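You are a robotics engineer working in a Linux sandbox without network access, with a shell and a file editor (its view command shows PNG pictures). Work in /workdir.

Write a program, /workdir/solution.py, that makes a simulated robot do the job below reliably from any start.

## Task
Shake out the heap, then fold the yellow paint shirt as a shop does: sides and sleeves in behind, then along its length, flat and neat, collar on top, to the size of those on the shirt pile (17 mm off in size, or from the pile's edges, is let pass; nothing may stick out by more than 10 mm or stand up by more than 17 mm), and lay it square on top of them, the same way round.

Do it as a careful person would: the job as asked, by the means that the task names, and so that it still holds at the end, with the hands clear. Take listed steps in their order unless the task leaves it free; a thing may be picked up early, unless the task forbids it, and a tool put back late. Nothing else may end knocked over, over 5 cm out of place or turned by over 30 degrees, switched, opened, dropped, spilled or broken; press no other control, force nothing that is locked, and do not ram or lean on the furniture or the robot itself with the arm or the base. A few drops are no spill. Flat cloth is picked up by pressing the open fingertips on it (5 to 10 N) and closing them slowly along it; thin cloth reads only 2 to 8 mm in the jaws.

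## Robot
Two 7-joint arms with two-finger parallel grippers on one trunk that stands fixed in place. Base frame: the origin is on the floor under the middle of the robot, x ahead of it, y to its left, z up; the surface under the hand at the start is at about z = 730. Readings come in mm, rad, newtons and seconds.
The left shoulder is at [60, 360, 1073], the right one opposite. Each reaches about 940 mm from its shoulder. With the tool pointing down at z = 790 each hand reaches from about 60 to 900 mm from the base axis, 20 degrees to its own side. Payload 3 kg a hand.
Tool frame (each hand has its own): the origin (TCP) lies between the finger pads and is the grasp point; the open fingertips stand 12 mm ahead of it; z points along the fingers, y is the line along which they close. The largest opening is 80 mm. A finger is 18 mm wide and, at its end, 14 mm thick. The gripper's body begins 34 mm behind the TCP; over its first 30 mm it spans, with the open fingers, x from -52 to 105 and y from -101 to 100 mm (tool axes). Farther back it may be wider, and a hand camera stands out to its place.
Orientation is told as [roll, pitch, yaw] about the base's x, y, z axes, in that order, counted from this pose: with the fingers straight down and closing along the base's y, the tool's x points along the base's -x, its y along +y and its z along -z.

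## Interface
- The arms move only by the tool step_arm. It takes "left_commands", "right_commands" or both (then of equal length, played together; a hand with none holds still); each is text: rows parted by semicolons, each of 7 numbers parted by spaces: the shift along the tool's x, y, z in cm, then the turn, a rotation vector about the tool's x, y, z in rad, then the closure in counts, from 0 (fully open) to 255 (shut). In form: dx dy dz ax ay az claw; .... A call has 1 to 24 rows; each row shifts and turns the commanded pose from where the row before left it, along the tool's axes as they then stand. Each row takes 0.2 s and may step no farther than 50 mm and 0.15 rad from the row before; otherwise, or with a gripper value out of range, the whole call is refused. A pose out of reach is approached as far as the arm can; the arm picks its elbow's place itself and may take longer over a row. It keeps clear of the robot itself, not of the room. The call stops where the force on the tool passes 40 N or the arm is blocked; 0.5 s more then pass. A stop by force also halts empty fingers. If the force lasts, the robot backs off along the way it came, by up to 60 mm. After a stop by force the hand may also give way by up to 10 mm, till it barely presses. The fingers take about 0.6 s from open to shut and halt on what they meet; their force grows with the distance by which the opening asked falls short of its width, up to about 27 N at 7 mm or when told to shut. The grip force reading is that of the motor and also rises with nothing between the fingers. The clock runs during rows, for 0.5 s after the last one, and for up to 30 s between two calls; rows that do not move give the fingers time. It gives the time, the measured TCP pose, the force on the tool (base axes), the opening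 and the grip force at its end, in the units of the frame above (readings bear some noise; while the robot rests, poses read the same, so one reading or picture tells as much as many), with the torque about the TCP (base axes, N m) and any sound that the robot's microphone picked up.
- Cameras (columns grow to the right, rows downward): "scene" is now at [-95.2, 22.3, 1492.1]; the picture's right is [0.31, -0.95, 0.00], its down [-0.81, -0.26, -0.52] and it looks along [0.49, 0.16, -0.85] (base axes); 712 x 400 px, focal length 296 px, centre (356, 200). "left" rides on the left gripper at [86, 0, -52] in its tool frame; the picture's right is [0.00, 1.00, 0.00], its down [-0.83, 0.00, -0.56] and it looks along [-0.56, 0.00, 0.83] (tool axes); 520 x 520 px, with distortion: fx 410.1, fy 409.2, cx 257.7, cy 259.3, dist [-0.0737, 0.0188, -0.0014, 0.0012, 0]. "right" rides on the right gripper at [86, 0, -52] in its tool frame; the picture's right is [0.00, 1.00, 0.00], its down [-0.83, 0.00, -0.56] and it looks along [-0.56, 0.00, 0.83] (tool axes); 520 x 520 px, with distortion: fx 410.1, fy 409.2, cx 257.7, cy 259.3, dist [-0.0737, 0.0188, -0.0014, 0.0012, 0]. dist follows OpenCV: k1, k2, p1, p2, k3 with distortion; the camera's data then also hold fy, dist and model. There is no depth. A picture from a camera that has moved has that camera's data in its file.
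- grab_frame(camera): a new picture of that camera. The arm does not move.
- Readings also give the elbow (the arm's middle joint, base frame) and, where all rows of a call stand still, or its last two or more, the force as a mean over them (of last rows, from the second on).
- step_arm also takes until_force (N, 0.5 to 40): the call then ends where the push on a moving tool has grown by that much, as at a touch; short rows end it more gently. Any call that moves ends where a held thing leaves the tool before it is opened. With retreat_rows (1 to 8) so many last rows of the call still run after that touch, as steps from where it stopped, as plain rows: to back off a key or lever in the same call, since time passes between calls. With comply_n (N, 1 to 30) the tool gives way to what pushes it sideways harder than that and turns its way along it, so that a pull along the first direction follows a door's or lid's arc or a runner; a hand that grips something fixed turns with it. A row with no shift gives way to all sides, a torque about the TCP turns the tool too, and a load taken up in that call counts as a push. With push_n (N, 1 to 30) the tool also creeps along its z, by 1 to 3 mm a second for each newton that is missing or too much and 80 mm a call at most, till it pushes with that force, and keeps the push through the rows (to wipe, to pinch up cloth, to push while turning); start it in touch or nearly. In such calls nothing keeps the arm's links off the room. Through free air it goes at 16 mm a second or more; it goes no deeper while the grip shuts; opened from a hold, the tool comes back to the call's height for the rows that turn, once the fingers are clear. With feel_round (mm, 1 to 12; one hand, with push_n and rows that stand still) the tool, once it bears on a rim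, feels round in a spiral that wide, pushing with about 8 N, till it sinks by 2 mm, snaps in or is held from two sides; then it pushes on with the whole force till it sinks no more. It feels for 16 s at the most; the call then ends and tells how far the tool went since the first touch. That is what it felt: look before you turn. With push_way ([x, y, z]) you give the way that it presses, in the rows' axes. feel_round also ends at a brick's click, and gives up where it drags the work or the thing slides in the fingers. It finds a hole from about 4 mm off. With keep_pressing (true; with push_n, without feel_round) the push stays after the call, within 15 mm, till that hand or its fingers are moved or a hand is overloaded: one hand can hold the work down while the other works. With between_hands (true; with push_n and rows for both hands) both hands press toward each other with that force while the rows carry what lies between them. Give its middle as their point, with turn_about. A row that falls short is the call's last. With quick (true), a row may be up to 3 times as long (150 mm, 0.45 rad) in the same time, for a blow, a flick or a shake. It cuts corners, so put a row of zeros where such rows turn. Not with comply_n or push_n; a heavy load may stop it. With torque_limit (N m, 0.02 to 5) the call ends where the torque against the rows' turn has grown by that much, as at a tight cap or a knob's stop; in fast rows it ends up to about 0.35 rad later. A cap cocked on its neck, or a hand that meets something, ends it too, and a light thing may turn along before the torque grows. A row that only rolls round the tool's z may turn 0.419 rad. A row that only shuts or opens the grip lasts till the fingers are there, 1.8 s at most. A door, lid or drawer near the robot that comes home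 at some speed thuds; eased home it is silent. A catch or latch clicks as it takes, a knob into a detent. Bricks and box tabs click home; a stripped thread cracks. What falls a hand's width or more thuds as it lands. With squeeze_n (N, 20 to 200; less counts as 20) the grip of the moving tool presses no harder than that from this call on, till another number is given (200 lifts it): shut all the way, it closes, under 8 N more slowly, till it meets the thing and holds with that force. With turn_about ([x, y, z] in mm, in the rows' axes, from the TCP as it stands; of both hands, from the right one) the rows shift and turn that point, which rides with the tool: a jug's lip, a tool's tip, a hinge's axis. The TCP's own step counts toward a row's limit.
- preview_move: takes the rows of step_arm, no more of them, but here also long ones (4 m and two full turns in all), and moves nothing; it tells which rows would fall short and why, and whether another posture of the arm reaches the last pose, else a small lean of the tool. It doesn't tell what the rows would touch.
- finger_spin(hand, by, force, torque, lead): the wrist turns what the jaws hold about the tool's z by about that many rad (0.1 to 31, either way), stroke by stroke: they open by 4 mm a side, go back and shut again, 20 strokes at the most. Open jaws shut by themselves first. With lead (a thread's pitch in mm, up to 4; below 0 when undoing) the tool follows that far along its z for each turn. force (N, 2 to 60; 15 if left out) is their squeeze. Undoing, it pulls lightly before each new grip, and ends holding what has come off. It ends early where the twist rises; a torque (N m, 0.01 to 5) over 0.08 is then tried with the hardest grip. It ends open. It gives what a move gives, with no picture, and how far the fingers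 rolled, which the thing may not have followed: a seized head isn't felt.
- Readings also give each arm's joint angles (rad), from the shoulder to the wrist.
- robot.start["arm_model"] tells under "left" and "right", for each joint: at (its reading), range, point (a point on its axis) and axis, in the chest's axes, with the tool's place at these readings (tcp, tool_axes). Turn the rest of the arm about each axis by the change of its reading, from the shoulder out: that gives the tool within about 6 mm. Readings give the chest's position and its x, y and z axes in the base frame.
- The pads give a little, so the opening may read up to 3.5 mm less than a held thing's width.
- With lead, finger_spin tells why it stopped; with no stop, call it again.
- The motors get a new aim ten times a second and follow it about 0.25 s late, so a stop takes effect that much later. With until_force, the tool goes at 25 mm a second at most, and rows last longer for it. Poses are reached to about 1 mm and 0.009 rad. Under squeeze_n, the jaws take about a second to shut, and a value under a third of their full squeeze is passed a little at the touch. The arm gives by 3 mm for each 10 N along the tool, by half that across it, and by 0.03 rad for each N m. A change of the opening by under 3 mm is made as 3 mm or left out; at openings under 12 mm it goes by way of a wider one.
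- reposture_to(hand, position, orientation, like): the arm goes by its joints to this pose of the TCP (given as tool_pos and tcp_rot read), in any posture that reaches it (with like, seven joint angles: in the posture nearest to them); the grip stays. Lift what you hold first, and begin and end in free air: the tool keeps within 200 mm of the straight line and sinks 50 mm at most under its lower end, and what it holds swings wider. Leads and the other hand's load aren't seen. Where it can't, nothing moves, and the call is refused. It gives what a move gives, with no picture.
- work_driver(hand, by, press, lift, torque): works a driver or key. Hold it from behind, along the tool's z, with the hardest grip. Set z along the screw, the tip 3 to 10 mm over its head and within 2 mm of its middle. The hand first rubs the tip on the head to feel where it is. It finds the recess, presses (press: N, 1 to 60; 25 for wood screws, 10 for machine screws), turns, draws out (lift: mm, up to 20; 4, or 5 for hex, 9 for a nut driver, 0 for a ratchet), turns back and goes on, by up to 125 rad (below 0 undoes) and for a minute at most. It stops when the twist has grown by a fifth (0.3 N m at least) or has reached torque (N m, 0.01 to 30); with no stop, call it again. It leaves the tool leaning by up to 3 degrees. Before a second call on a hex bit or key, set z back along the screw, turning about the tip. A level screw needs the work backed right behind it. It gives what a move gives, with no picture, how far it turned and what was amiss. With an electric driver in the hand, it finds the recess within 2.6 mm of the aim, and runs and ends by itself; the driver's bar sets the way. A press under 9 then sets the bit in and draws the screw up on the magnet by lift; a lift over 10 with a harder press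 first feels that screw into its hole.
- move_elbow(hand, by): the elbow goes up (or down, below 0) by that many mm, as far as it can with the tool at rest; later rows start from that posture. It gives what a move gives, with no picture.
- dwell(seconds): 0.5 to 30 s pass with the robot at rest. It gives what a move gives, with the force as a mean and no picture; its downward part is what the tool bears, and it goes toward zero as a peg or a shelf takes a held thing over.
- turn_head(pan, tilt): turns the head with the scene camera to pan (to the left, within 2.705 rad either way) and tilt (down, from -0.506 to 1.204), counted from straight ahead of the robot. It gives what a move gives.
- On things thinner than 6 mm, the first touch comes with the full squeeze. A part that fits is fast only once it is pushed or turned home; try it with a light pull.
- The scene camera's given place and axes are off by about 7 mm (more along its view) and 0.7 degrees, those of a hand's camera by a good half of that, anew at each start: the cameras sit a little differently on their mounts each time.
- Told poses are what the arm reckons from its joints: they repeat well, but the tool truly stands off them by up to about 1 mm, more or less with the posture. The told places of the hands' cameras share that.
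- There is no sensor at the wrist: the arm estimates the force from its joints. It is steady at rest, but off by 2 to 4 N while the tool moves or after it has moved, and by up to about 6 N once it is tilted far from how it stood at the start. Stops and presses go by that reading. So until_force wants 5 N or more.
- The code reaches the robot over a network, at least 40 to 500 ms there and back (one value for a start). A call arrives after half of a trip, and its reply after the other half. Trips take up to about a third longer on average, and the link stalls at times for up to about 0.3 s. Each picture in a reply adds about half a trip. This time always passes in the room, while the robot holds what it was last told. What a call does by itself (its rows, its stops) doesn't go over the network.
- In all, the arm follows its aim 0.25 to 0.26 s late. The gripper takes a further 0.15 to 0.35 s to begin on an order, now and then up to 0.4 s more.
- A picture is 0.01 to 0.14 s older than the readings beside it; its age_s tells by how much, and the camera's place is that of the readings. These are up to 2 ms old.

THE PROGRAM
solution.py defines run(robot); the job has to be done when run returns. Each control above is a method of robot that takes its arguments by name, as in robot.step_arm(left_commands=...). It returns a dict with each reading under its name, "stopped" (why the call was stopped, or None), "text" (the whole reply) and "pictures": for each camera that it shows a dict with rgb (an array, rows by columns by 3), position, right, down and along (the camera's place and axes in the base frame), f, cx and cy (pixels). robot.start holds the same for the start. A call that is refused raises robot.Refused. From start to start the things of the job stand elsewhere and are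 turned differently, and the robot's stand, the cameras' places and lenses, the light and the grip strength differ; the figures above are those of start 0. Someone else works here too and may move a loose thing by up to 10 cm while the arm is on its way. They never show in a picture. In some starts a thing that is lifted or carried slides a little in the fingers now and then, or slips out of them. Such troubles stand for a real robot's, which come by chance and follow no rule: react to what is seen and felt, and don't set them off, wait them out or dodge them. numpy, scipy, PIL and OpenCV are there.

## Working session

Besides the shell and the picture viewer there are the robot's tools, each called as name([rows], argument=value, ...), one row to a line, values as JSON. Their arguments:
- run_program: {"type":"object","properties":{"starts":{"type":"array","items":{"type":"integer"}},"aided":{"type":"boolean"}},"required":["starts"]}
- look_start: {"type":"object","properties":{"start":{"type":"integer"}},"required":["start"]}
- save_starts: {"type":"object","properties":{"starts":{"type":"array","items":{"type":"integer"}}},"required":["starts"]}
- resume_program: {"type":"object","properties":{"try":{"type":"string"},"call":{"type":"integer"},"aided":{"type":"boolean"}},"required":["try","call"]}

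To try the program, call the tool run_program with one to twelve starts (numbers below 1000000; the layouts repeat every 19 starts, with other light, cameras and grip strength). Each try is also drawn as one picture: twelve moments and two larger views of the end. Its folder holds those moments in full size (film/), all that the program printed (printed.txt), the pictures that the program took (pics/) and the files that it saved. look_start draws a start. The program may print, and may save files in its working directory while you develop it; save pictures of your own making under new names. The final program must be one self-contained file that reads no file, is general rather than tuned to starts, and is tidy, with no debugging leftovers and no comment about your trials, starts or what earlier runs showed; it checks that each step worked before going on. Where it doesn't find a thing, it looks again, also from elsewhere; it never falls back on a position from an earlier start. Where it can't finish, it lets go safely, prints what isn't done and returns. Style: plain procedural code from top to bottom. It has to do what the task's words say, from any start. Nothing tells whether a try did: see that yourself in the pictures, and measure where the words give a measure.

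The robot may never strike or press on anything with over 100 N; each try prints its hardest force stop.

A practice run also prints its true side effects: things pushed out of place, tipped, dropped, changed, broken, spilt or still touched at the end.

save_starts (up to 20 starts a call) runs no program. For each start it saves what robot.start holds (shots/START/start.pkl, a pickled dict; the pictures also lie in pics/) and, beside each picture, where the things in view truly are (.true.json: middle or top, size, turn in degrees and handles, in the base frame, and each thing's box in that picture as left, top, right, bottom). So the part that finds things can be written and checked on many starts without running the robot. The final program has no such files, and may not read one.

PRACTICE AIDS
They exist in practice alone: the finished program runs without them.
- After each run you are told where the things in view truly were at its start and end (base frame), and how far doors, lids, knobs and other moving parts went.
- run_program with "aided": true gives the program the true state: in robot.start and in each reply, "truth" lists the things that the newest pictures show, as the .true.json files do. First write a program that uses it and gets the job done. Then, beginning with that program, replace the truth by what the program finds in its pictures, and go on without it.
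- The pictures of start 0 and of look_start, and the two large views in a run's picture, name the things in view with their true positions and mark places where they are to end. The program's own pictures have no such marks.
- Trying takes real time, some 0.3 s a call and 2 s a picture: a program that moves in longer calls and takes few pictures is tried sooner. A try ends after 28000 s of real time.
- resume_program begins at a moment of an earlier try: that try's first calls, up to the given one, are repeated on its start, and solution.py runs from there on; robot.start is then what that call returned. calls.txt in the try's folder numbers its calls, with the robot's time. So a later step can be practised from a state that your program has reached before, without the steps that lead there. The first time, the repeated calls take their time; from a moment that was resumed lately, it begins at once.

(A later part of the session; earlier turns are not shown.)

```bash
cd /workdir && cat dev/fake.py dev/looks.py dev/mont.py; cat /tmp/t4.py /tmp/p2.py; cat dev/kin0.py | head -80
```

```text
import pickle
def chain(model, q):
    R, t = np.eye(3), np.array([0, 0, 1073.0]); P, A = [], []
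    for p, a, d in zip(model['point'], model['axis'], np.asarray(q)-model['at']):
        P.append(R@p+t); A.append(R@a); T = turn(np.asarray(a)*d)
        t = t+R@(p-T@p); R = R@T
    P, A = np.array(P), np.array(A); tcp = R@model['tcp']+t
    return tcp, R@np.array(model['tool_axes']).T, np.vstack([np.cross(A, tcp-P).T/1000, A.T]), P
def ik(model,q,p,R,n=8):
    q=np.array(q,float); lim=np.array(model['range'])
    for _ in range(n):
        t,Q,J,P=chain(model,q); e=np.concatenate([(p-t)/1000,Rotation.from_matrix(R@Q.T).as_rotvec()])
        if np.linalg.norm(e)<2e-4: break
        dq=J.T@np.linalg.solve(J@J.T+1e-4*np.eye(6),e); dq*=min(1,0.15/abs(dq).max()); q=np.clip(q+dq,lim[:,0],lim[:,1])
    t,Q,J,P=chain(model,q)
    return q,np.linalg.norm(p-t),Rotation.from_matrix(R@Q.T).magnitude(),P
def segs(model,q):
    t,Q,J,P=chain(model,q)
    u=np.linspace(0,1,25)[:,None]
    return P[3]+(P[5]-P[3])*u, t-Q[:,2]*(60+200*u), P[1]+(P[3]-P[1])*u
def gap(M,ql,qr):
    a,b=segs(M['left'],ql),segs(M['right'],qr)
    return min(np.linalg.norm(x[:,None]-y,axis=2).min() for x in a for y in b)
class Fake:
    class Refused(Exception): pass
    def __init__(s,k):
        s.start=pickle.load(open(f'/workdir/shots/{k}/start.pkl','rb'))
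        s.M={h:{k:np.array(v) for k,v in m.items()} for h,m in s.start['arm_model'].items()}
        s.q={h:np.array(s.start[h+'_joint angles']) for h in HANDS}; s.cmd={h:chain(s.M[h],s.q[h])[:2] for h in HANDS}; s.w={h:80 for h in HANDS}; s.t=0; s.trace=[]; s.verbose=True
    def reply(s,text=''):
        r={'stopped':None,'text':text,'time_s':s.t}
        for h in HANDS:
            t,Q,J,P=chain(s.M[h],s.q[h]); r[h+'_tool_pos']=t; r[h+'_tcp_rot']=Rotation.from_matrix(Q@FINGERS_DOWN).as_euler('xyz'); r[h+'_force']=[0,0,8 if t[2]<760 else 0]; r[h+'_width']=max(s.w[h],4); r[h+'_joint angles']=s.q[h]; r[h+'_elbow']=P[3]
        return r
    def step_arm(s,**k):
        info=''; n=0; Qs={h:[] for h in HANDS}
        for h in HANDS:
            if h+'_commands' not in k: continue
            rows=[np.array(r.split(),float) for r in k[h+'_commands'].split(';')]; n=len(rows); assert n<=24
            worst=0; ey=[]; marg=9; dqm=0
            for r in rows:
                m=3 if k.get('quick') else 1
                assert np.linalg.norm(r[:3])<=5*m and np.linalg.norm(r[3:6])<=0.15*m and 0<=r[6]<=255,r
                p,R=s.cmd[h]; q0=s.q[h]
                for f in (1/3,2/3,1): s.q[h],e,a,P=ik(s.M[h],s.q[h],p+R@r[:3]*10*f,R@turn(r[3:6]*f))
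                s.cmd[h]=p+R@r[:3]*10,R@turn(r[3:6]); s.w[h]=80*(1-r[6]/255); worst=max(worst,e+a*200); ey.append(P[3]); Qs[h].append(s.q[h]); dqm=max(dqm,abs(s.q[h]-q0).max())
                lim=s.M[h]['range']; marg=min(marg,np.minimum(s.q[h]-lim[:,0],lim[:,1]-s.q[h]).min())
            ey=np.array(ey); s.trace.append((h,worst,ey[:,1].max(),marg,999))
            info+=f" | {h[0]} {np.round(s.cmd[h][0]).astype(int)} err{worst:.0f} ey{ey[:,1].min():.0f}..{ey[:,1].max():.0f} ex{ey[:,0].min():.0f} m{marg:.2f} dq{dqm:.2f} q{np.round(s.q[h],1)}"
        s.t+=0.2*n+0.7
        g=min(gap(s.M,*[Qs[h][i] if Qs[h] else s.q[h] for h in HANDS]) for i in range(n)); info=f'gap{g:.0f}'+info; s.trace[-1]=(*s.trace[-1][:4],g)
        if s.verbose: print(f'{s.t:5.1f}',info)
        return s.reply()
    def reposture_to(s,hand,position,orientation,like):
        R=Rotation.from_euler('xyz',orientation).as_matrix()@FINGERS_DOWN
        s.q[hand]=ik(s.M[hand],like,np.array(position),R,100)[0]; s.cmd[hand]=np.array(position),R
        if s.verbose: print('   reposture',hand,np.round(s.q[hand],2))
        return s.reply()
    def __getattr__(s,n): return lambda **k: s.reply()
def begin(k,lane=-50):
    r=Fake(k); now.robot=r; now.reading=r.reply(); now.aim={h:pose(h) for h in HANDS}; now.opening={h:80 for h in HANDS}; now.lane=lane; return r
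"""usage: looks.py out run starts... : one row of top views per start"""
import pickle,glob,sys,cv2,numpy as np
from PIL import Image
ns={}
exec(''.join(open(f).read() for f in sorted(glob.glob('/workdir/src/[a-e]_*.py'))),ns)
def top(pics,mid,z,size=(560,520),k=None):
    corner=np.round(np.subtract(mid,np.divide(size,2)))
    m=[ns['from_above'](p,corner,size,z) for p in pics]
    if k is not None: c=m[k][0]
    else:
        w=[s[...,None]*1.0 for _,s in m]; c=sum(a*b for (a,_),b in zip(m,w))/np.maximum(sum(w),1e-3)
    return np.ascontiguousarray(np.rot90(np.clip(c*205,0,255).astype(np.uint8)[::-1],1))
if __name__=='__main__':
    out,run,scale,first=sys.argv[1],sys.argv[2],float(sys.argv[3]),int(sys.argv[4]); rows=[]
    for s in sys.argv[5:]:
        row=[]
        fs=sorted(glob.glob(f'/workdir/runs/{run}_start{s}/[0-9]*.pkl'))
        for f in fs[first:]:
            d=pickle.load(open(f,'rb'))
            if 'look' in f:
                c=ns['map_cloth'](d[0],d[2],d[3]); im=top(d[0],c.middle if c else d[2],733,k=0)
            else: im=top(d[0],d[2],775,k=0)
            im=cv2.resize(im,None,fx=scale,fy=scale,interpolation=cv2.INTER_AREA)
            cv2.putText(im,f'{s}:{f[-11:-4]}',(3,14),0,0.5,(0,0,255),1); row.append(im)
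        if row: rows.append(np.hstack(row))
    W=max(r.shape[1] for r in rows)
    Image.fromarray(np.vstack([np.pad(r,((0,0),(0,W-r.shape[1]),(0,0))) for r in rows])).save(out)
import sys,cv2,numpy as np
out=sys.argv[1]; cols=int(sys.argv[2]); h=int(sys.argv[3]); fs=sys.argv[4:]
ims=[]
for f in fs:
    im=cv2.imread(f); s=h/im.shape[0]; im=cv2.resize(im,None,fx=s,fy=s,interpolation=cv2.INTER_AREA if s<1 else cv2.INTER_CUBIC)
    p=f.split('/'); cv2.putText(im,(p[-3][:12]+' ' if len(p)>2 and p[-3][:1].isdigit() else '')+p[-1][:-4],(3,14),0,0.45,(0,0,255),1)
    ims.append(im)
rows=[np.hstack(ims[i:i+cols]) for i in range(0,len(ims),cols)]
W=max(r.shape[1] for r in rows)
cv2.imwrite(out,np.vstack([np.pad(r,((0,0),(0,W-r.shape[1]),(0,0))) for r in rows]))
import sys
for f in ('src/a_head.py','src/b_move.py','src/c_see.py','src/d_look.py','src/e_job.py','dev/fake.py','dev/synth.py'): exec(open(f).read())
np.set_printoptions(precision=1,suppress=True,linewidth=250)
FR={15:360,3:310,8:310,13:310,16:310,1:260,6:260,18:260}
picture_from=lambda *a:None
def one(k,Q,lane,verbose):
    global dbg
    r=begin(k,-40); r.verbose=verbose; marks=[]
    def dbg(*a):
        marks.append((a[1],len(r.trace)))
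        if verbose: print(*a)
    dbg('==','cal')
    for height, span, heading, lean in ((320, 420, 2.97, 0.0), (190, 400, 1.57, 0.1), (270, 330, 0.57, 0.2)):
        cameras = {hand: np.array([np.cos(heading), side * np.sin(heading)]) for hand, side in SIDE.items()}
        move({hand: (at_height((620, side * span / 2 - 50), height), facing(cameras[hand], lean * cameras[hand])) for hand, side in SIDE.items()})
    hands_up(); now.lane=lane; dbg('==','pile'); pile_pictures(np.array(PILES[k][:2],float)); hands_up()
    dry_job(k,Q,FR.get(k,210)); dbg('==','insp'); pile_pictures(np.array(PILES[k][:2],float))
    marks.append(('',len(r.trace))); out=''
    for (n,a),(_,b) in zip(marks,marks[1:]):
        T=r.trace[a:b]; e=max(t[1] for t in T); ey=max([t[2] for t in T if t[0]=='left']+[0]); m=min(t[3] for t in T)
        g=min(t[4] for t in T); out+=f' {n}:'+(f'G{g:.0f} ' if g<150 else '')+(f'ERR{e:.0f} ' if e>3 else '')+(f'EY{ey:.0f} ' if ey>385 else '')+(f'M{m:.2f}' if m<0.12 else '')
    print(k,Q,lane,f't{r.t:.0f}',out)
if len(sys.argv)>1: one(int(sys.argv[1]),int(sys.argv[2]),float(sys.argv[3]),True)
else:
    for k in range(19): one(k,k in(0,3,16,12,8,7),(-60,10)[k in (5,11,18,10,14)],False)
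import pickle,glob,os,sys,cv2
ns={}
exec(''.join(open(f).read() for f in sorted(glob.glob('/workdir/src/[a-e]_*.py'))),ns)
import numpy as np
np.set_printoptions(precision=1,suppress=True)
for f in sorted(glob.glob(f'/workdir/runs/{sys.argv[1]}_start*/02_pile.pkl')):
    pics,truth,mid=pickle.load(open(f,'rb'))
    p=ns['read_pile'](pics,mid); t=[x for x in truth if 'purple' in x['name']][0]
    if p is None: print(f,None); continue
    print(f[14:-12],p.middle-t['centre'][:2],round(np.degrees(np.arctan2(p.axis[1],p.axis[0]))-t['yaw']-90,1),round(p.length),round(p.width),p.height,getattr(p,'ratio',0))
def chain(model, q):
    R, t = np.eye(3), np.array([0, 0, 1073.0]); P, A = [], []
    for p, a, d in zip(model['point'], model['axis'], np.asarray(q)-model['at']):
        P.append(R@p+t); A.append(R@a); T = turn(np.asarray(a)*d)
        t = t+R@(p-T@p); R = R@T
    P, A = np.array(P), np.array(A); tcp = R@model['tcp']+t
    return tcp, R@np.array(model['tool_axes']).T, np.vstack([np.cross(A, tcp-P).T/1000, A.T]), P
```

View /workdir/start0/pics/000_scene.png

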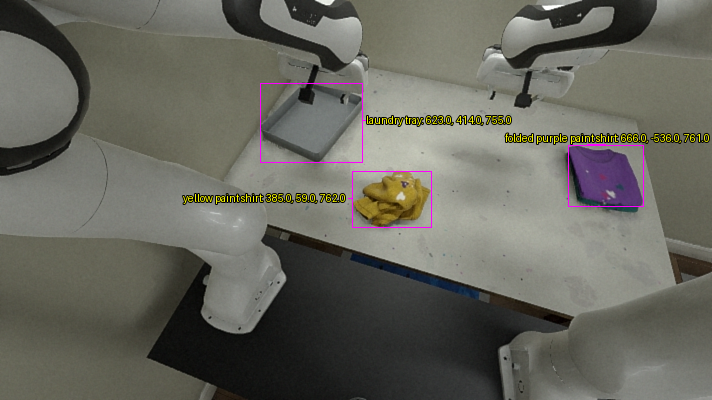

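```bash
cd /workdir && python dev/looks.py /tmp/l8.png 008 0.55 2 21 25 26 29 30 31 && python dev/mont.py /tmp/m30.jpg 6 300 runs/008_start30/s05*.jpg runs/008_start30/s06*.jpg runs/008_start30/s07*.jpg runs/008_start30/s08*.jpg runs/008_start30/s09*.jpg runs/008_start30/s1[01]*.jpg
```

```text
(no output)
```

View /tmp/l8.png

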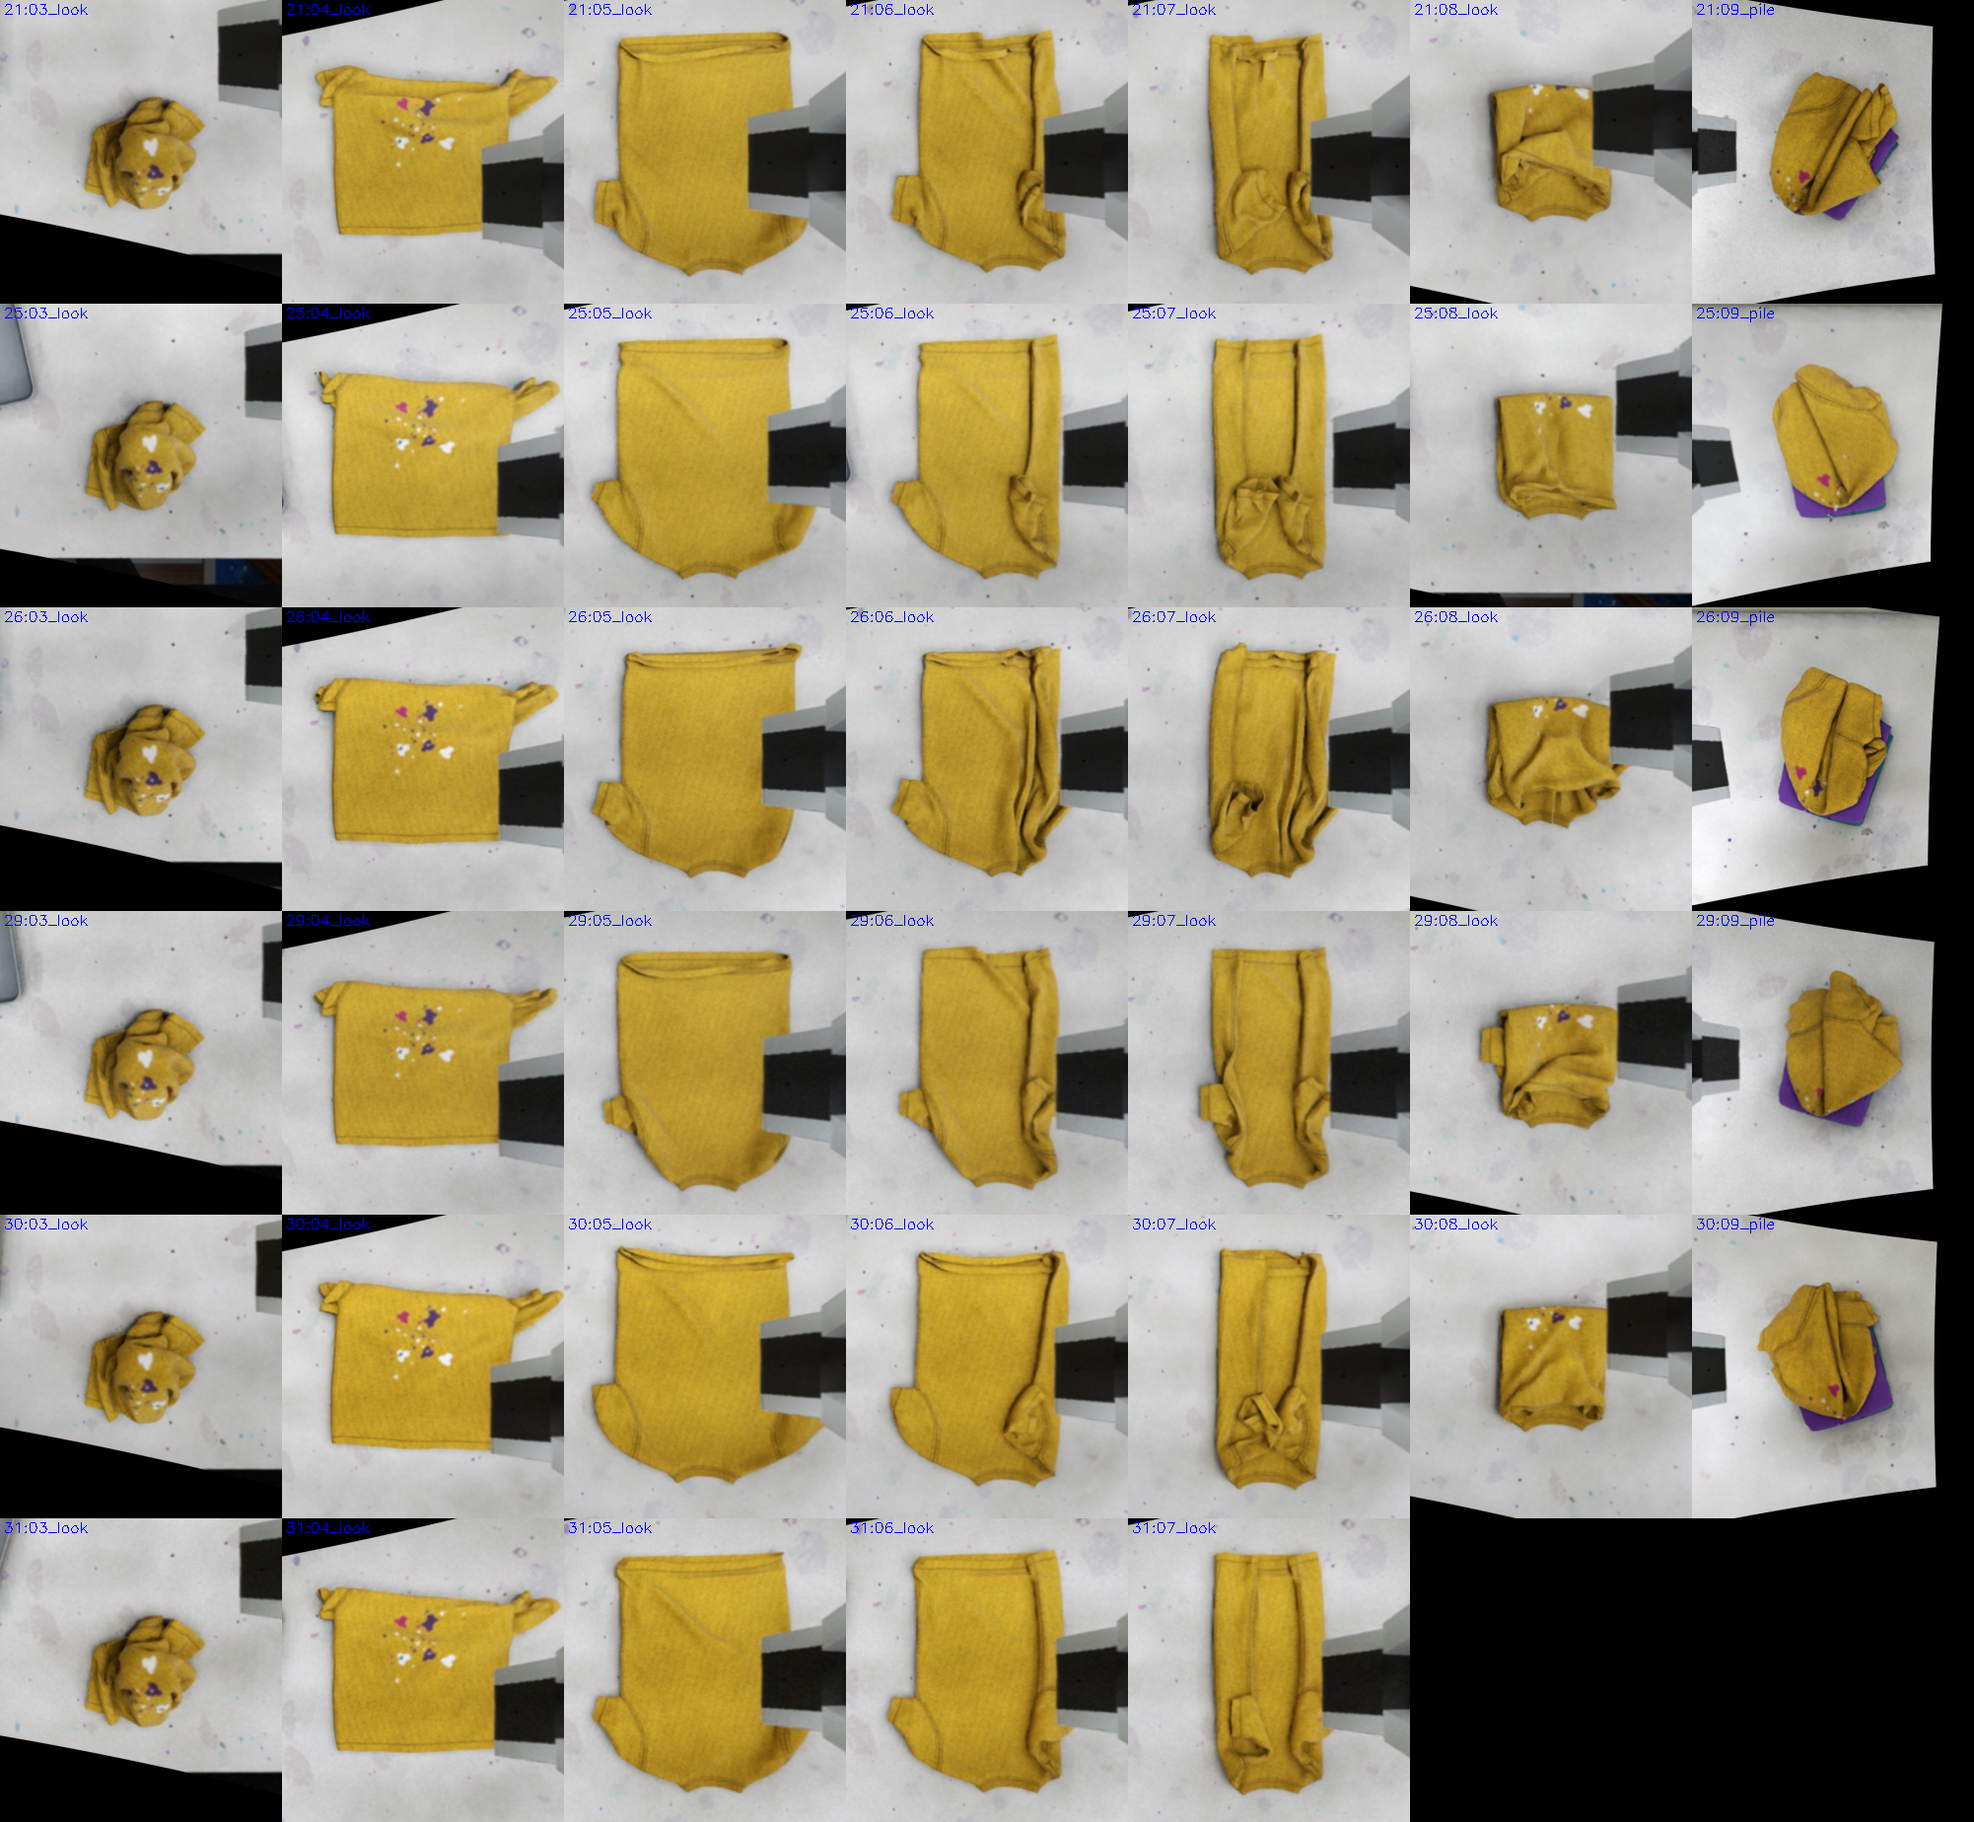

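View /tmp/m30.jpg

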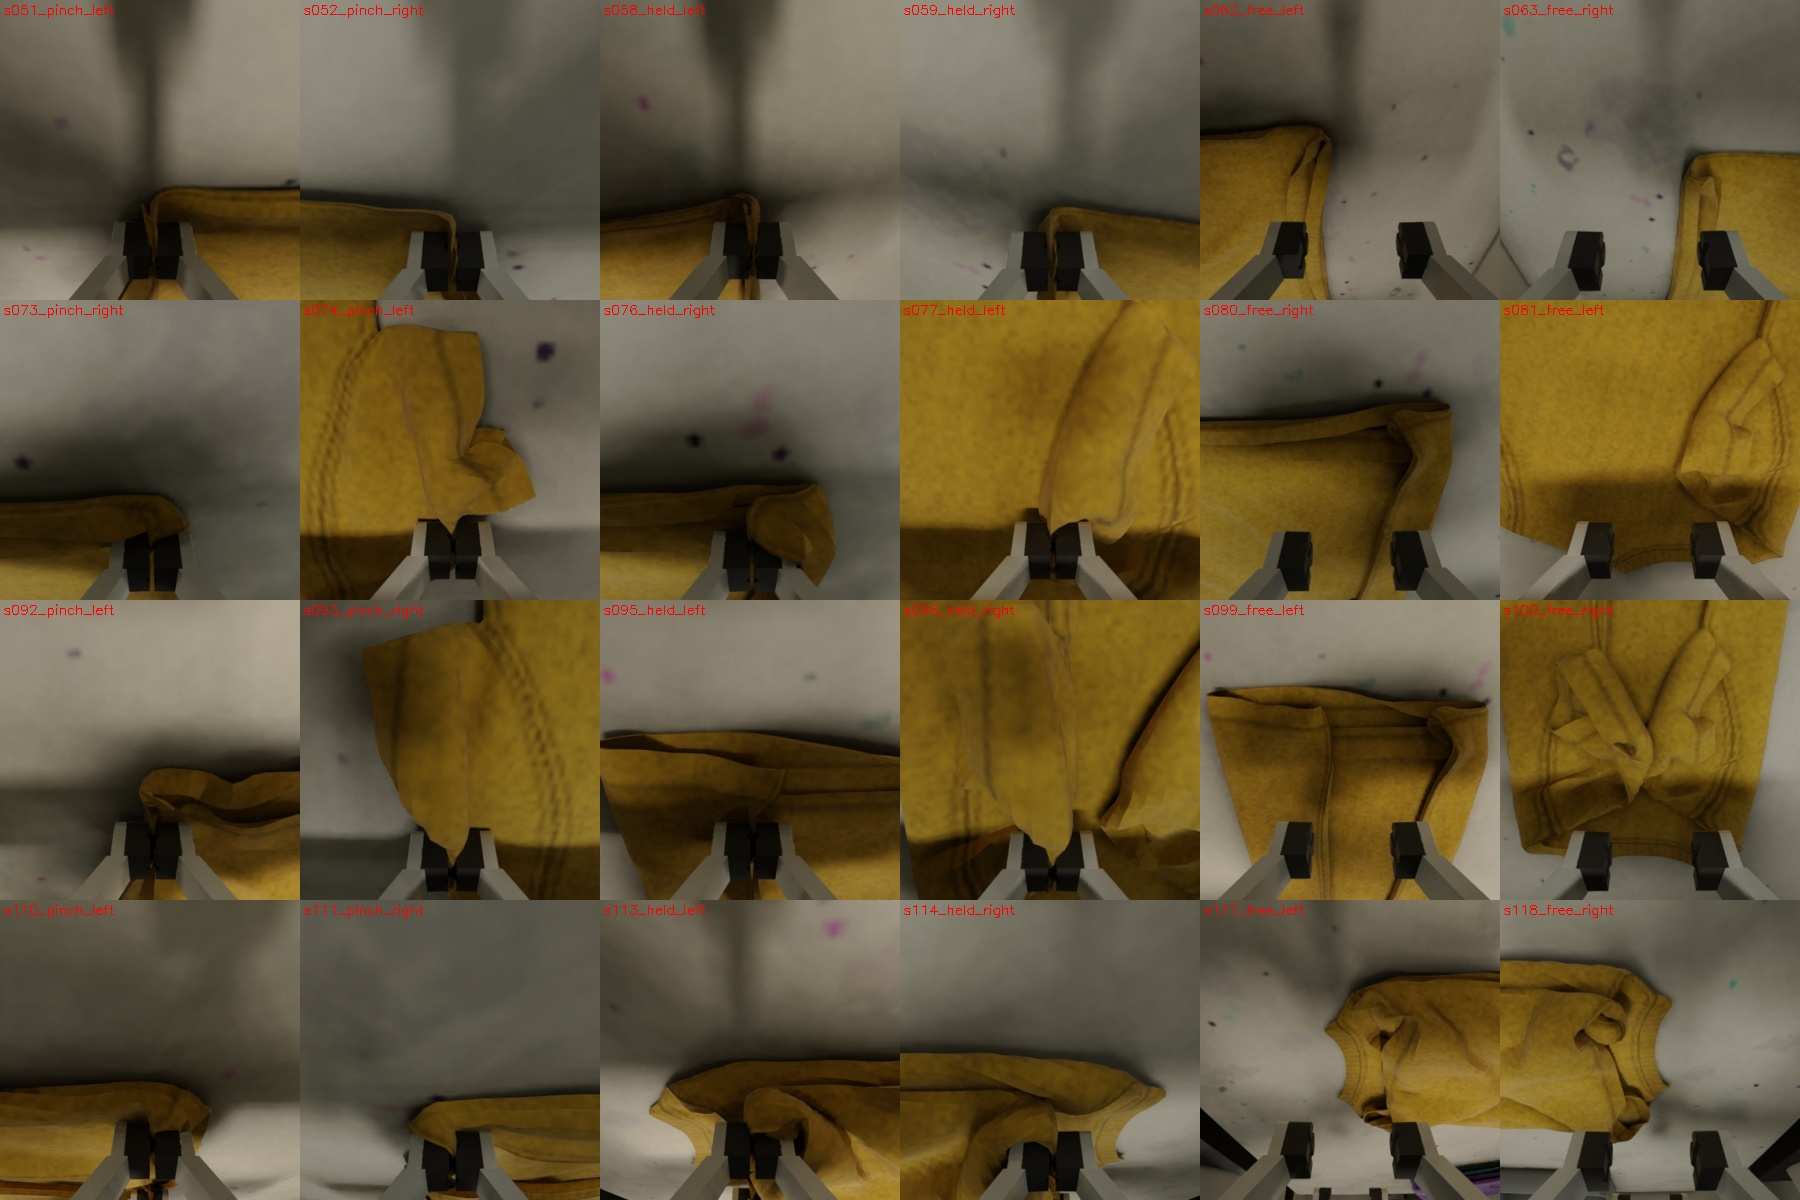

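```bash
cd /workdir && ls runs/010_start30; python dev/looks.py /tmp/l10.png 010 1.3 0 30; grep -E "STATE|!" runs/010_start30/log.txt | cut -c1-330; python - <<'E'
import json,glob
t=json.load(open(glob.glob('/workdir/shots/4/pics/*scene*.true.json')[0]))
for x in (t if isinstance(t,list) else t.get('things',t)): print(x)
E
```

```text
01_look.pkl
02_look.pkl
calls.txt
film
film.png
log.txt
pics
printed.txt
s002_g0_right.jpg
s006_pat_left.jpg
s007_pat_right.jpg
s009_patted_left.jpg
s010_patted_right.jpg
s018_g1_right.jpg
solution.py
STATE begin centre=[566, 17, 735] top_z=758 own_corners=[[775, 175, 755], [758, -131, 755], [481, -206, 731], [499, 196, 736]] lies_open=0.9 neck=[367, 16, 732]
STATE pressed centre=[567, 16, 735] top_z=758 own_corners=[[773, 175, 736], [764, -133, 734], [481, -206, 731], [499, 196, 736]] lies_open=0.92 neck=[367, 16, 732]
STATE after pat centre=[566, 16, 735] top_z=758 own_corners=[[777, 175, 746], [759, -133, 745], [481, -206, 731], [499, 196, 736]] lies_open=0.92 neck=[367, 16, 732]
STATE down centre=[567, 16, 735] top_z=758 own_corners=[[776, 175, 746], [754, -133, 745], [481, -206, 731], [499, 196, 736]] lies_open=0.92 neck=[367, 16, 732]
STATE stroked centre=[575, -3, 735] top_z=760 own_corners=[[800, 132, 744], [750, -182, 738], [480, -207, 731], [520, 190, 735]] lies_open=0.92 neck=[375, 16, 732]
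STATE hem stroke centre=[576, -3, 735] top_z=760 own_corners=[[807, 129, 743], [764, -169, 751], [480, -207, 731], [521, 190, 735]] lies_open=0.95 neck=[375, 16, 732]
STATE down centre=[576, -3, 734] top_z=760 own_corners=[[807, 129, 743], [764, -169, 751], [480, -207, 731], [521, 190, 735]] lies_open=0.94 neck=[375, 16, 732]
STATE stroked centre=[566, -83, 735] top_z=760 own_corners=[[755, 97, 743], [783, -195, 751], [509, -305, 731], [469, 124, 731]] lies_open=0.91 neck=[381, -104, 732]
STATE sleeve stroke centre=[566, -83, 734] top_z=760 own_corners=[[755, 97, 743], [782, -195, 751], [510, -308, 731], [469, 124, 731]] lies_open=0.92 neck=[379, -103, 732]
{'name': 'yellow paint shirt', 'centre': [391.0, 27.0, 762.0], 'corners': [[489.0, -17.0, 732.0], [320.0, 127.0, 734.0], [290.0, 78.0, 734.0], [439.0, -90.0, 738.0]], 'top_z': 841.0, 'own_corners': [[312.0, 23.0, 731.0], [384.0, 32.0, 731.0], [440.0, -71.0, 731.0], [336.0, 104.0, 731.0]], 'lies_open': 0.2, 'neck': [475.0, 5.0, 735.0], 'box': [326, 172, 406, 239]}
{'name': 'laundry tray', 'centre': [590.0, 397.0, 755.0], 'size': [310.0, 240.0, 50.0], 'yaw': 10.0, 'tilt': 0, 'foot_top_z': [730.0, 780.0], 'box': [201, 102, 289, 192]}
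{'name': 'folded purple paint shirt', 'centre': [647.0, -500.0, 761.0], 'size': [189.0, 229.0, 21.0], 'yaw': -77.0, 'tilt': 0, 'foot_top_z': [751.0, 772.0], 'box': [500, 113, 582, 170]}
{'name': 'folded teal paint shirt', 'centre': [650.0, -502.0, 740.0], 'size': [189.0, 229.0, 21.0], 'yaw': -79.0, 'tilt': 0, 'foot_top_z': [728.0, 752.0], 'box': [501, 127, 580, 175]}
```

View /tmp/l10.png

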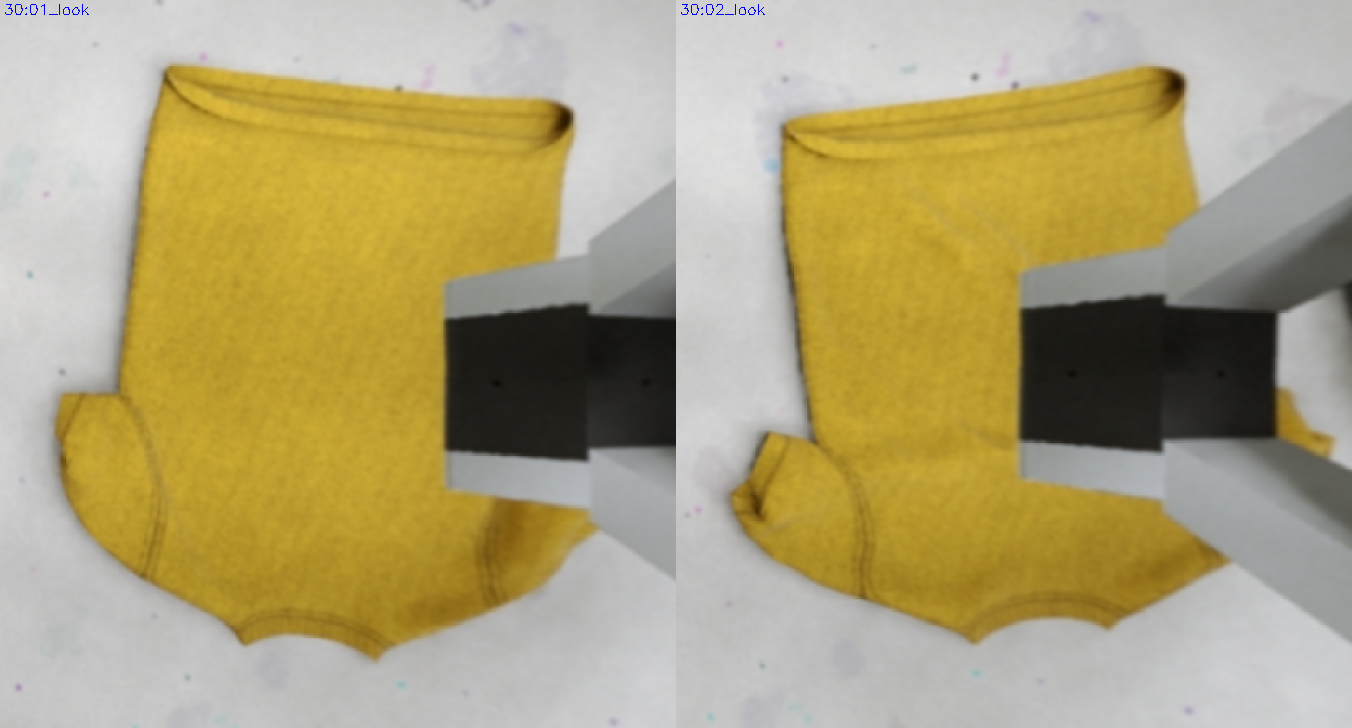

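```bash
cd /workdir && for s in 0 4 10 6 14; do echo "== $s"; grep -E "PILE|!|CRASH" runs/009_start$s/log.txt | cut -c1-260; done; echo; grep -E "PILE|!|CRASH" runs/011_start18/log.txt | cut -c1-260; cat dev/synth.py | head -30
```

```text
== 0
PILE start [('purp', [666.0, -536.0, 761.0], -82.0, 0), ('teal', [668.0, -540.0, 740.0], -85.0, 0)] F [-0.2, -1.2, -1.2] [610.7, -376.3, 1063.5]
     ! stopped in row 9 (right hand): the force on the tool changed by as much as was asked; the commanded pose now lies on the row's line, as far along as the tool got
PILE touch [('purp', [666.0, -536.0, 759.0], -82.0, 0), ('teal', [668.0, -540.0, 740.0], -85.0, 0)] F [-0.4, -0.4, 2.1] [668.6, -541.5, 780.4]
     ! stopped in row 4 (right hand): the force on the tool passed its limit at 40 N (the readings are from after the stop); the commanded pose is now the measured one
CRASH Traceback (most recent call last):
== 4
PILE start [('purp', [647.0, -500.0, 761.0], -77.0, 0), ('teal', [650.0, -502.0, 740.0], -79.0, 0)] F [1.7, 0.6, 2.7] [613.7, -376.2, 1063.2]
     ! stopped in row 10 (right hand): the force on the tool passed its limit at 40 N (the readings are from after the stop); the commanded pose is now the measured one
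CRASH Traceback (most recent call last):
== 10
PILE start [('purp', [607.0, -491.0, 761.0], -105.0, 0), ('teal', [603.0, -499.0, 740.0], -108.0, 0)] F [-1.6, 0.0, -0.8] [576.0, -326.0, 1063.9]
     ! stopped in row 10 (right hand): the force on the tool changed by as much as was asked; the commanded pose now lies on the row's line, as far along as the tool got
PILE touch [('purp', [607.0, -491.0, 759.0], -105.0, 0), ('teal', [603.0, -499.0, 740.0], -108.0, 0)] F [-2.6, -1.0, 2.2] [599.7, -489.0, 780.5]
     ! stopped in row 4 (right hand): the force on the tool passed its limit at 40 N (the readings are from after the stop); the commanded pose is now the measured one
CRASH Traceback (most recent call last):
== 6
PILE start [('purp', [731.0, -506.0, 761.0], -81.0, 0), ('teal', [733.0, -508.0, 740.0], -84.0, 0)] F [-0.3, 0.2, 1.8] [644.1, -349.4, 1057.4]
     ! right hand out of reach, approached as far as the arm can: row 9 (row 9: the arm is stretched; short by 19.0 mm and 0.0 rad)
CRASH Traceback (most recent call last):
    move({'right': (at_height(p, 150), R, 80 if k != 18 else 0)}, {'step': 20, 'right': (at_height(p, 20),)}); piletruth('beside')
== 14
PILE start [('purp', [677.0, -506.0, 761.0], -90.0, 0), ('teal', [676.0, -515.0, 740.0], -92.0, 0)] F [-0.4, -1.0, 1.3] [613.5, -354.4, 1064.0]
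PILE beside [('purp', [677.0, -506.0, 761.0], -90.0, 0), ('teal', [676.0, -515.0, 740.0], -92.0, 0)] F [-0.5, -0.2, 0.5] [672.9, -368.4, 749.7]
PILE push [('purp', [677.0, -506.0, 761.0], -90.0, 0), ('teal', [676.0, -515.0, 740.0], -92.0, 0)] F [0.9, 0.0, 1.8] [672.5, -393.5, 749.6]
PILE push [('purp', [677.0, -518.0, 761.0], -90.0, 0), ('teal', [676.0, -526.0, 740.0], -93.0, 0)] F [0.9, -0.4, 0.6] [672.6, -418.7, 749.6]
PILE push [('purp', [677.0, -544.0, 761.0], -90.0, 0), ('teal', [676.0, -552.0, 740.0], -93.0, 0)] F [0.7, 0.6, 0.9] [672.8, -444.4, 749.1]
PILE off [('purp', [677.0, -544.0, 761.0], -90.0, 0), ('teal', [676.0, -552.0, 740.0], -93.0, 0)] F [0.3, -0.2, 1.2] [672.6, -413.9, 868.6]

PILES={0:(666,-536,8),1:(652,-419,30),2:(574,-487,30),3:(726,-529,34),4:(647,-500,13),5:(544,-453,-10),6:(708,-500,0),7:(691,-539,-15),8:(820,-499,11),9:(592,-507,33),10:(583,-479,0),11:(641,-417,-20),12:(457,-577,-15),13:(663,-508,20),14:(638,-514,0),15:(784,-509,-25),16:(749,-610,10),17:(518,-565,30),18:(620,-492,0)}
def syn(poly,sh):
    o=evenly(to_table(sh,*np.array(poly,float).T)); corner=np.array([180.,-460]); patch=np.zeros((840,760),np.uint8); cv2.fillPoly(patch,[(o-corner).astype(np.int32)],1)
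    return SimpleNamespace(outline=o,corner=corner,patch=patch,middle=o.mean(0))
def dry_job(k,Q,front,pile=None):
    global look, check_unmoved, check_hold
    check_unmoved=lambda *a:None; check_hold=lambda *a:None
    now.front=front; end=max(745,front+410)
    a=np.radians(PILES[k][2]); pile=pile or SimpleNamespace(middle=np.array(PILES[k][:2],float),axis=np.array([np.cos(a),np.sin(a)]),length=229,width=189,height=42)
    sh=SimpleNamespace(hem=np.array([end+25.,now.lane]),axis=np.array([-1.,0])) if not Q else SimpleNamespace(hem=np.array([end-385.,now.lane]),axis=np.array([1.,0]))
    L=[(0,160),(255,160),(270,205),(360,205),(430,55)]; R=[(u,-v) for u,v in L[::-1]]
    states=[syn([(0,110),(410,110),(430,73)]+[(u,v+18) for u,v in R],sh),syn([(0,92),(410,92),(430,55),(430,-55),(410,-92),(0,-92)],sh),syn([(185,92),(410,92),(410,-92),(185,-92)],sh)]
    def look():
        hands_up(); return states.pop(0)
    heap=syn([(0,0),(90,-140),(170,-130),(140,40),(40,110),(-5,100)],SimpleNamespace(hem=np.array([front+100.,now.lane+70]),axis=np.array([1.,0])))
    def step(n,f,*a):
        dbg('==',n)
        try: return f(*a)
        except Setback as e: dbg('SETBACK',n,e); set_opening(HANDS,30); move(shifted(HANDS,[0,0,60])); hands_up()
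    step('r1',lambda:(pinch(heap,tip_grips(heap),50),shake_and_lay(0))); hands_up()
    c=syn(L+R,sh)
    step('r2',lambda:(pinch(c,edge_grips(c,to_table(sh,np.zeros(2),np.array([160,-160])),sh.axis,BITE),WIDE),shake_and_lay(0))); hands_up()
    step('s1',fold_side,c,sh,1,[92,92],0); c=look()
    step('s2',fold_side,c,sh,-1,[75,75],6); c=look()
    step('len',fold_length,c,box_round(c.outline,sh.axis),227); c=syn([(185,92),(410,92),(410,-92),(185,-92)],sh)
    step('stack',stack,c,box_round(c.outline,sh.axis),pile)
```

```bash
cd /workdir && cat > /tmp/lay.py <<'E'
import json,glob,numpy as np,cv2
FR={15:360,3:310,8:310,13:310,16:310,1:260,6:260,18:260}
ims=[]
for k in range(19):
    T={}
    for f in glob.glob(f'/workdir/shots/{k}/pics/*.true.json'):
        t=json.load(open(f))
        for x in (t if isinstance(t,list) else t.get('things',t)): T[x['name']]=x
    im=np.full((400,520,3),255,np.uint8); P=lambda p:(int((600-p[1])*0.37),int((1080-p[0])*0.37))
    x0=FR.get(k,210); cv2.line(im,P((x0,600)),P((x0,-800)),(0,0,0),1)
    for y in range(-600,601,200): cv2.line(im,P((100,y)),P((1080,y)),(225,225,225),1)
    for x in range(200,1001,200): cv2.line(im,P((x,600)),P((x,-800)),(225,225,225),1)
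    out=f'{k} x0={x0} '
    for n,x in T.items():
        if 'size' in x:
            b=cv2.boxPoints((tuple(x['centre'][:2]),tuple(x['size'][:2]),x['yaw']))
            cv2.polylines(im,[np.array([P(p) for p in b])],True,(200,0,200) if 'folded' in n else (90,90,90),1)
            if 'teal' not in n: out+=f"{n[:10]} {np.array(x['centre'][:2]).astype(int)} {x['yaw']} "+(str(b[np.argsort(b[:,1])[:2]].astype(int).tolist()) if 'tray' in n else '')+' '
        else:
            cv2.polylines(im,[np.array([P(p) for p in x['corners']])],True,(0,180,220),2); out+=f"heap {np.array(x['centre'][:2]).astype(int)} "
    cv2.putText(im,str(k),(5,20),0,0.7,(0,0,255),2); ims.append(im); print(out)
ims.append(ims[0]*0+255)
cv2.imwrite('/tmp/lay.png',cv2.resize(np.vstack([np.hstack(ims[i:i+5]) for i in range(0,20,5)]),None,fx=.75,fy=.75,interpolation=cv2.INTER_AREA))
E
python /tmp/lay.py; ls shots
```

```text
0 x0=210 heap [385  59] laundry tr [623 414] -12.0 [[749, 264], [446, 328]] folded pur [ 666 -536] -82.0  
1 x0=260 heap [441  77] laundry tr [647 418] -15.0 [[765, 261], [466, 342]] 
2 x0=210 heap [391  27] laundry tr [654 416] 1.0 [[501, 293], [811, 298]] 
3 x0=310 heap [485   9] laundry tr [727 397] 5.0 [[583, 263], [891, 290]] folded pur [ 726 -529] -56.0  
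4 x0=210 heap [391  27] laundry tr [590 397] 10.0 [[458, 251], [763, 305]] folded pur [ 647 -500] -77.0  
5 x0=210 heap [391 127] laundry tr [637 504] 1.0 [[484, 381], [794, 386]] 
6 x0=260 heap [441  27] laundry tr [669 366] 13.0 [[544, 214], [847, 283]] 
7 x0=210 heap [391  27] laundry tr [565 417] 1.0 [[412, 294], [722, 299]] folded pur [ 691 -539] -105.0  
8 x0=310 heap [491  77] folded pur [ 820 -499] -79.0  
9 x0=210 heap [391  27] laundry tr [611 386] 3.0 [[462, 258], [772, 274]] folded pur [ 592 -507] -57.0  
10 x0=210 heap [391  77] laundry tr [643 429] 9.0 [[508, 286], [814, 334]] 
11 x0=210 heap [391 127] laundry tr [662 495] -5.0 [[805, 361], [497, 388]] 
12 x0=210 heap [391  27] laundry tr [643 382] -17.0 [[756, 221], [459, 312]] 
13 x0=310 heap [491  27] laundry tr [749 381] -5.0 [[892, 247], [584, 274]] 
14 x0=210 heap [391  77] laundry tr [567 446] 3.0 [[418, 318], [728, 334]] 
15 x0=360 heap [541  27] 
16 x0=310 heap [485   9] laundry tr [687 400] -8.0 [[823, 259], [516, 302]] 
17 x0=210 heap [391  27] laundry tr [664 403] -6.0 [[805, 267], [497, 299]] 
18 x0=260 heap [441 127] laundry tr [721 492] 4.0 [[574, 361], [883, 383]] 
0
1
10
11
12
13
14
15
16
17
18
2
3
4
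5
6
7
8
9
```

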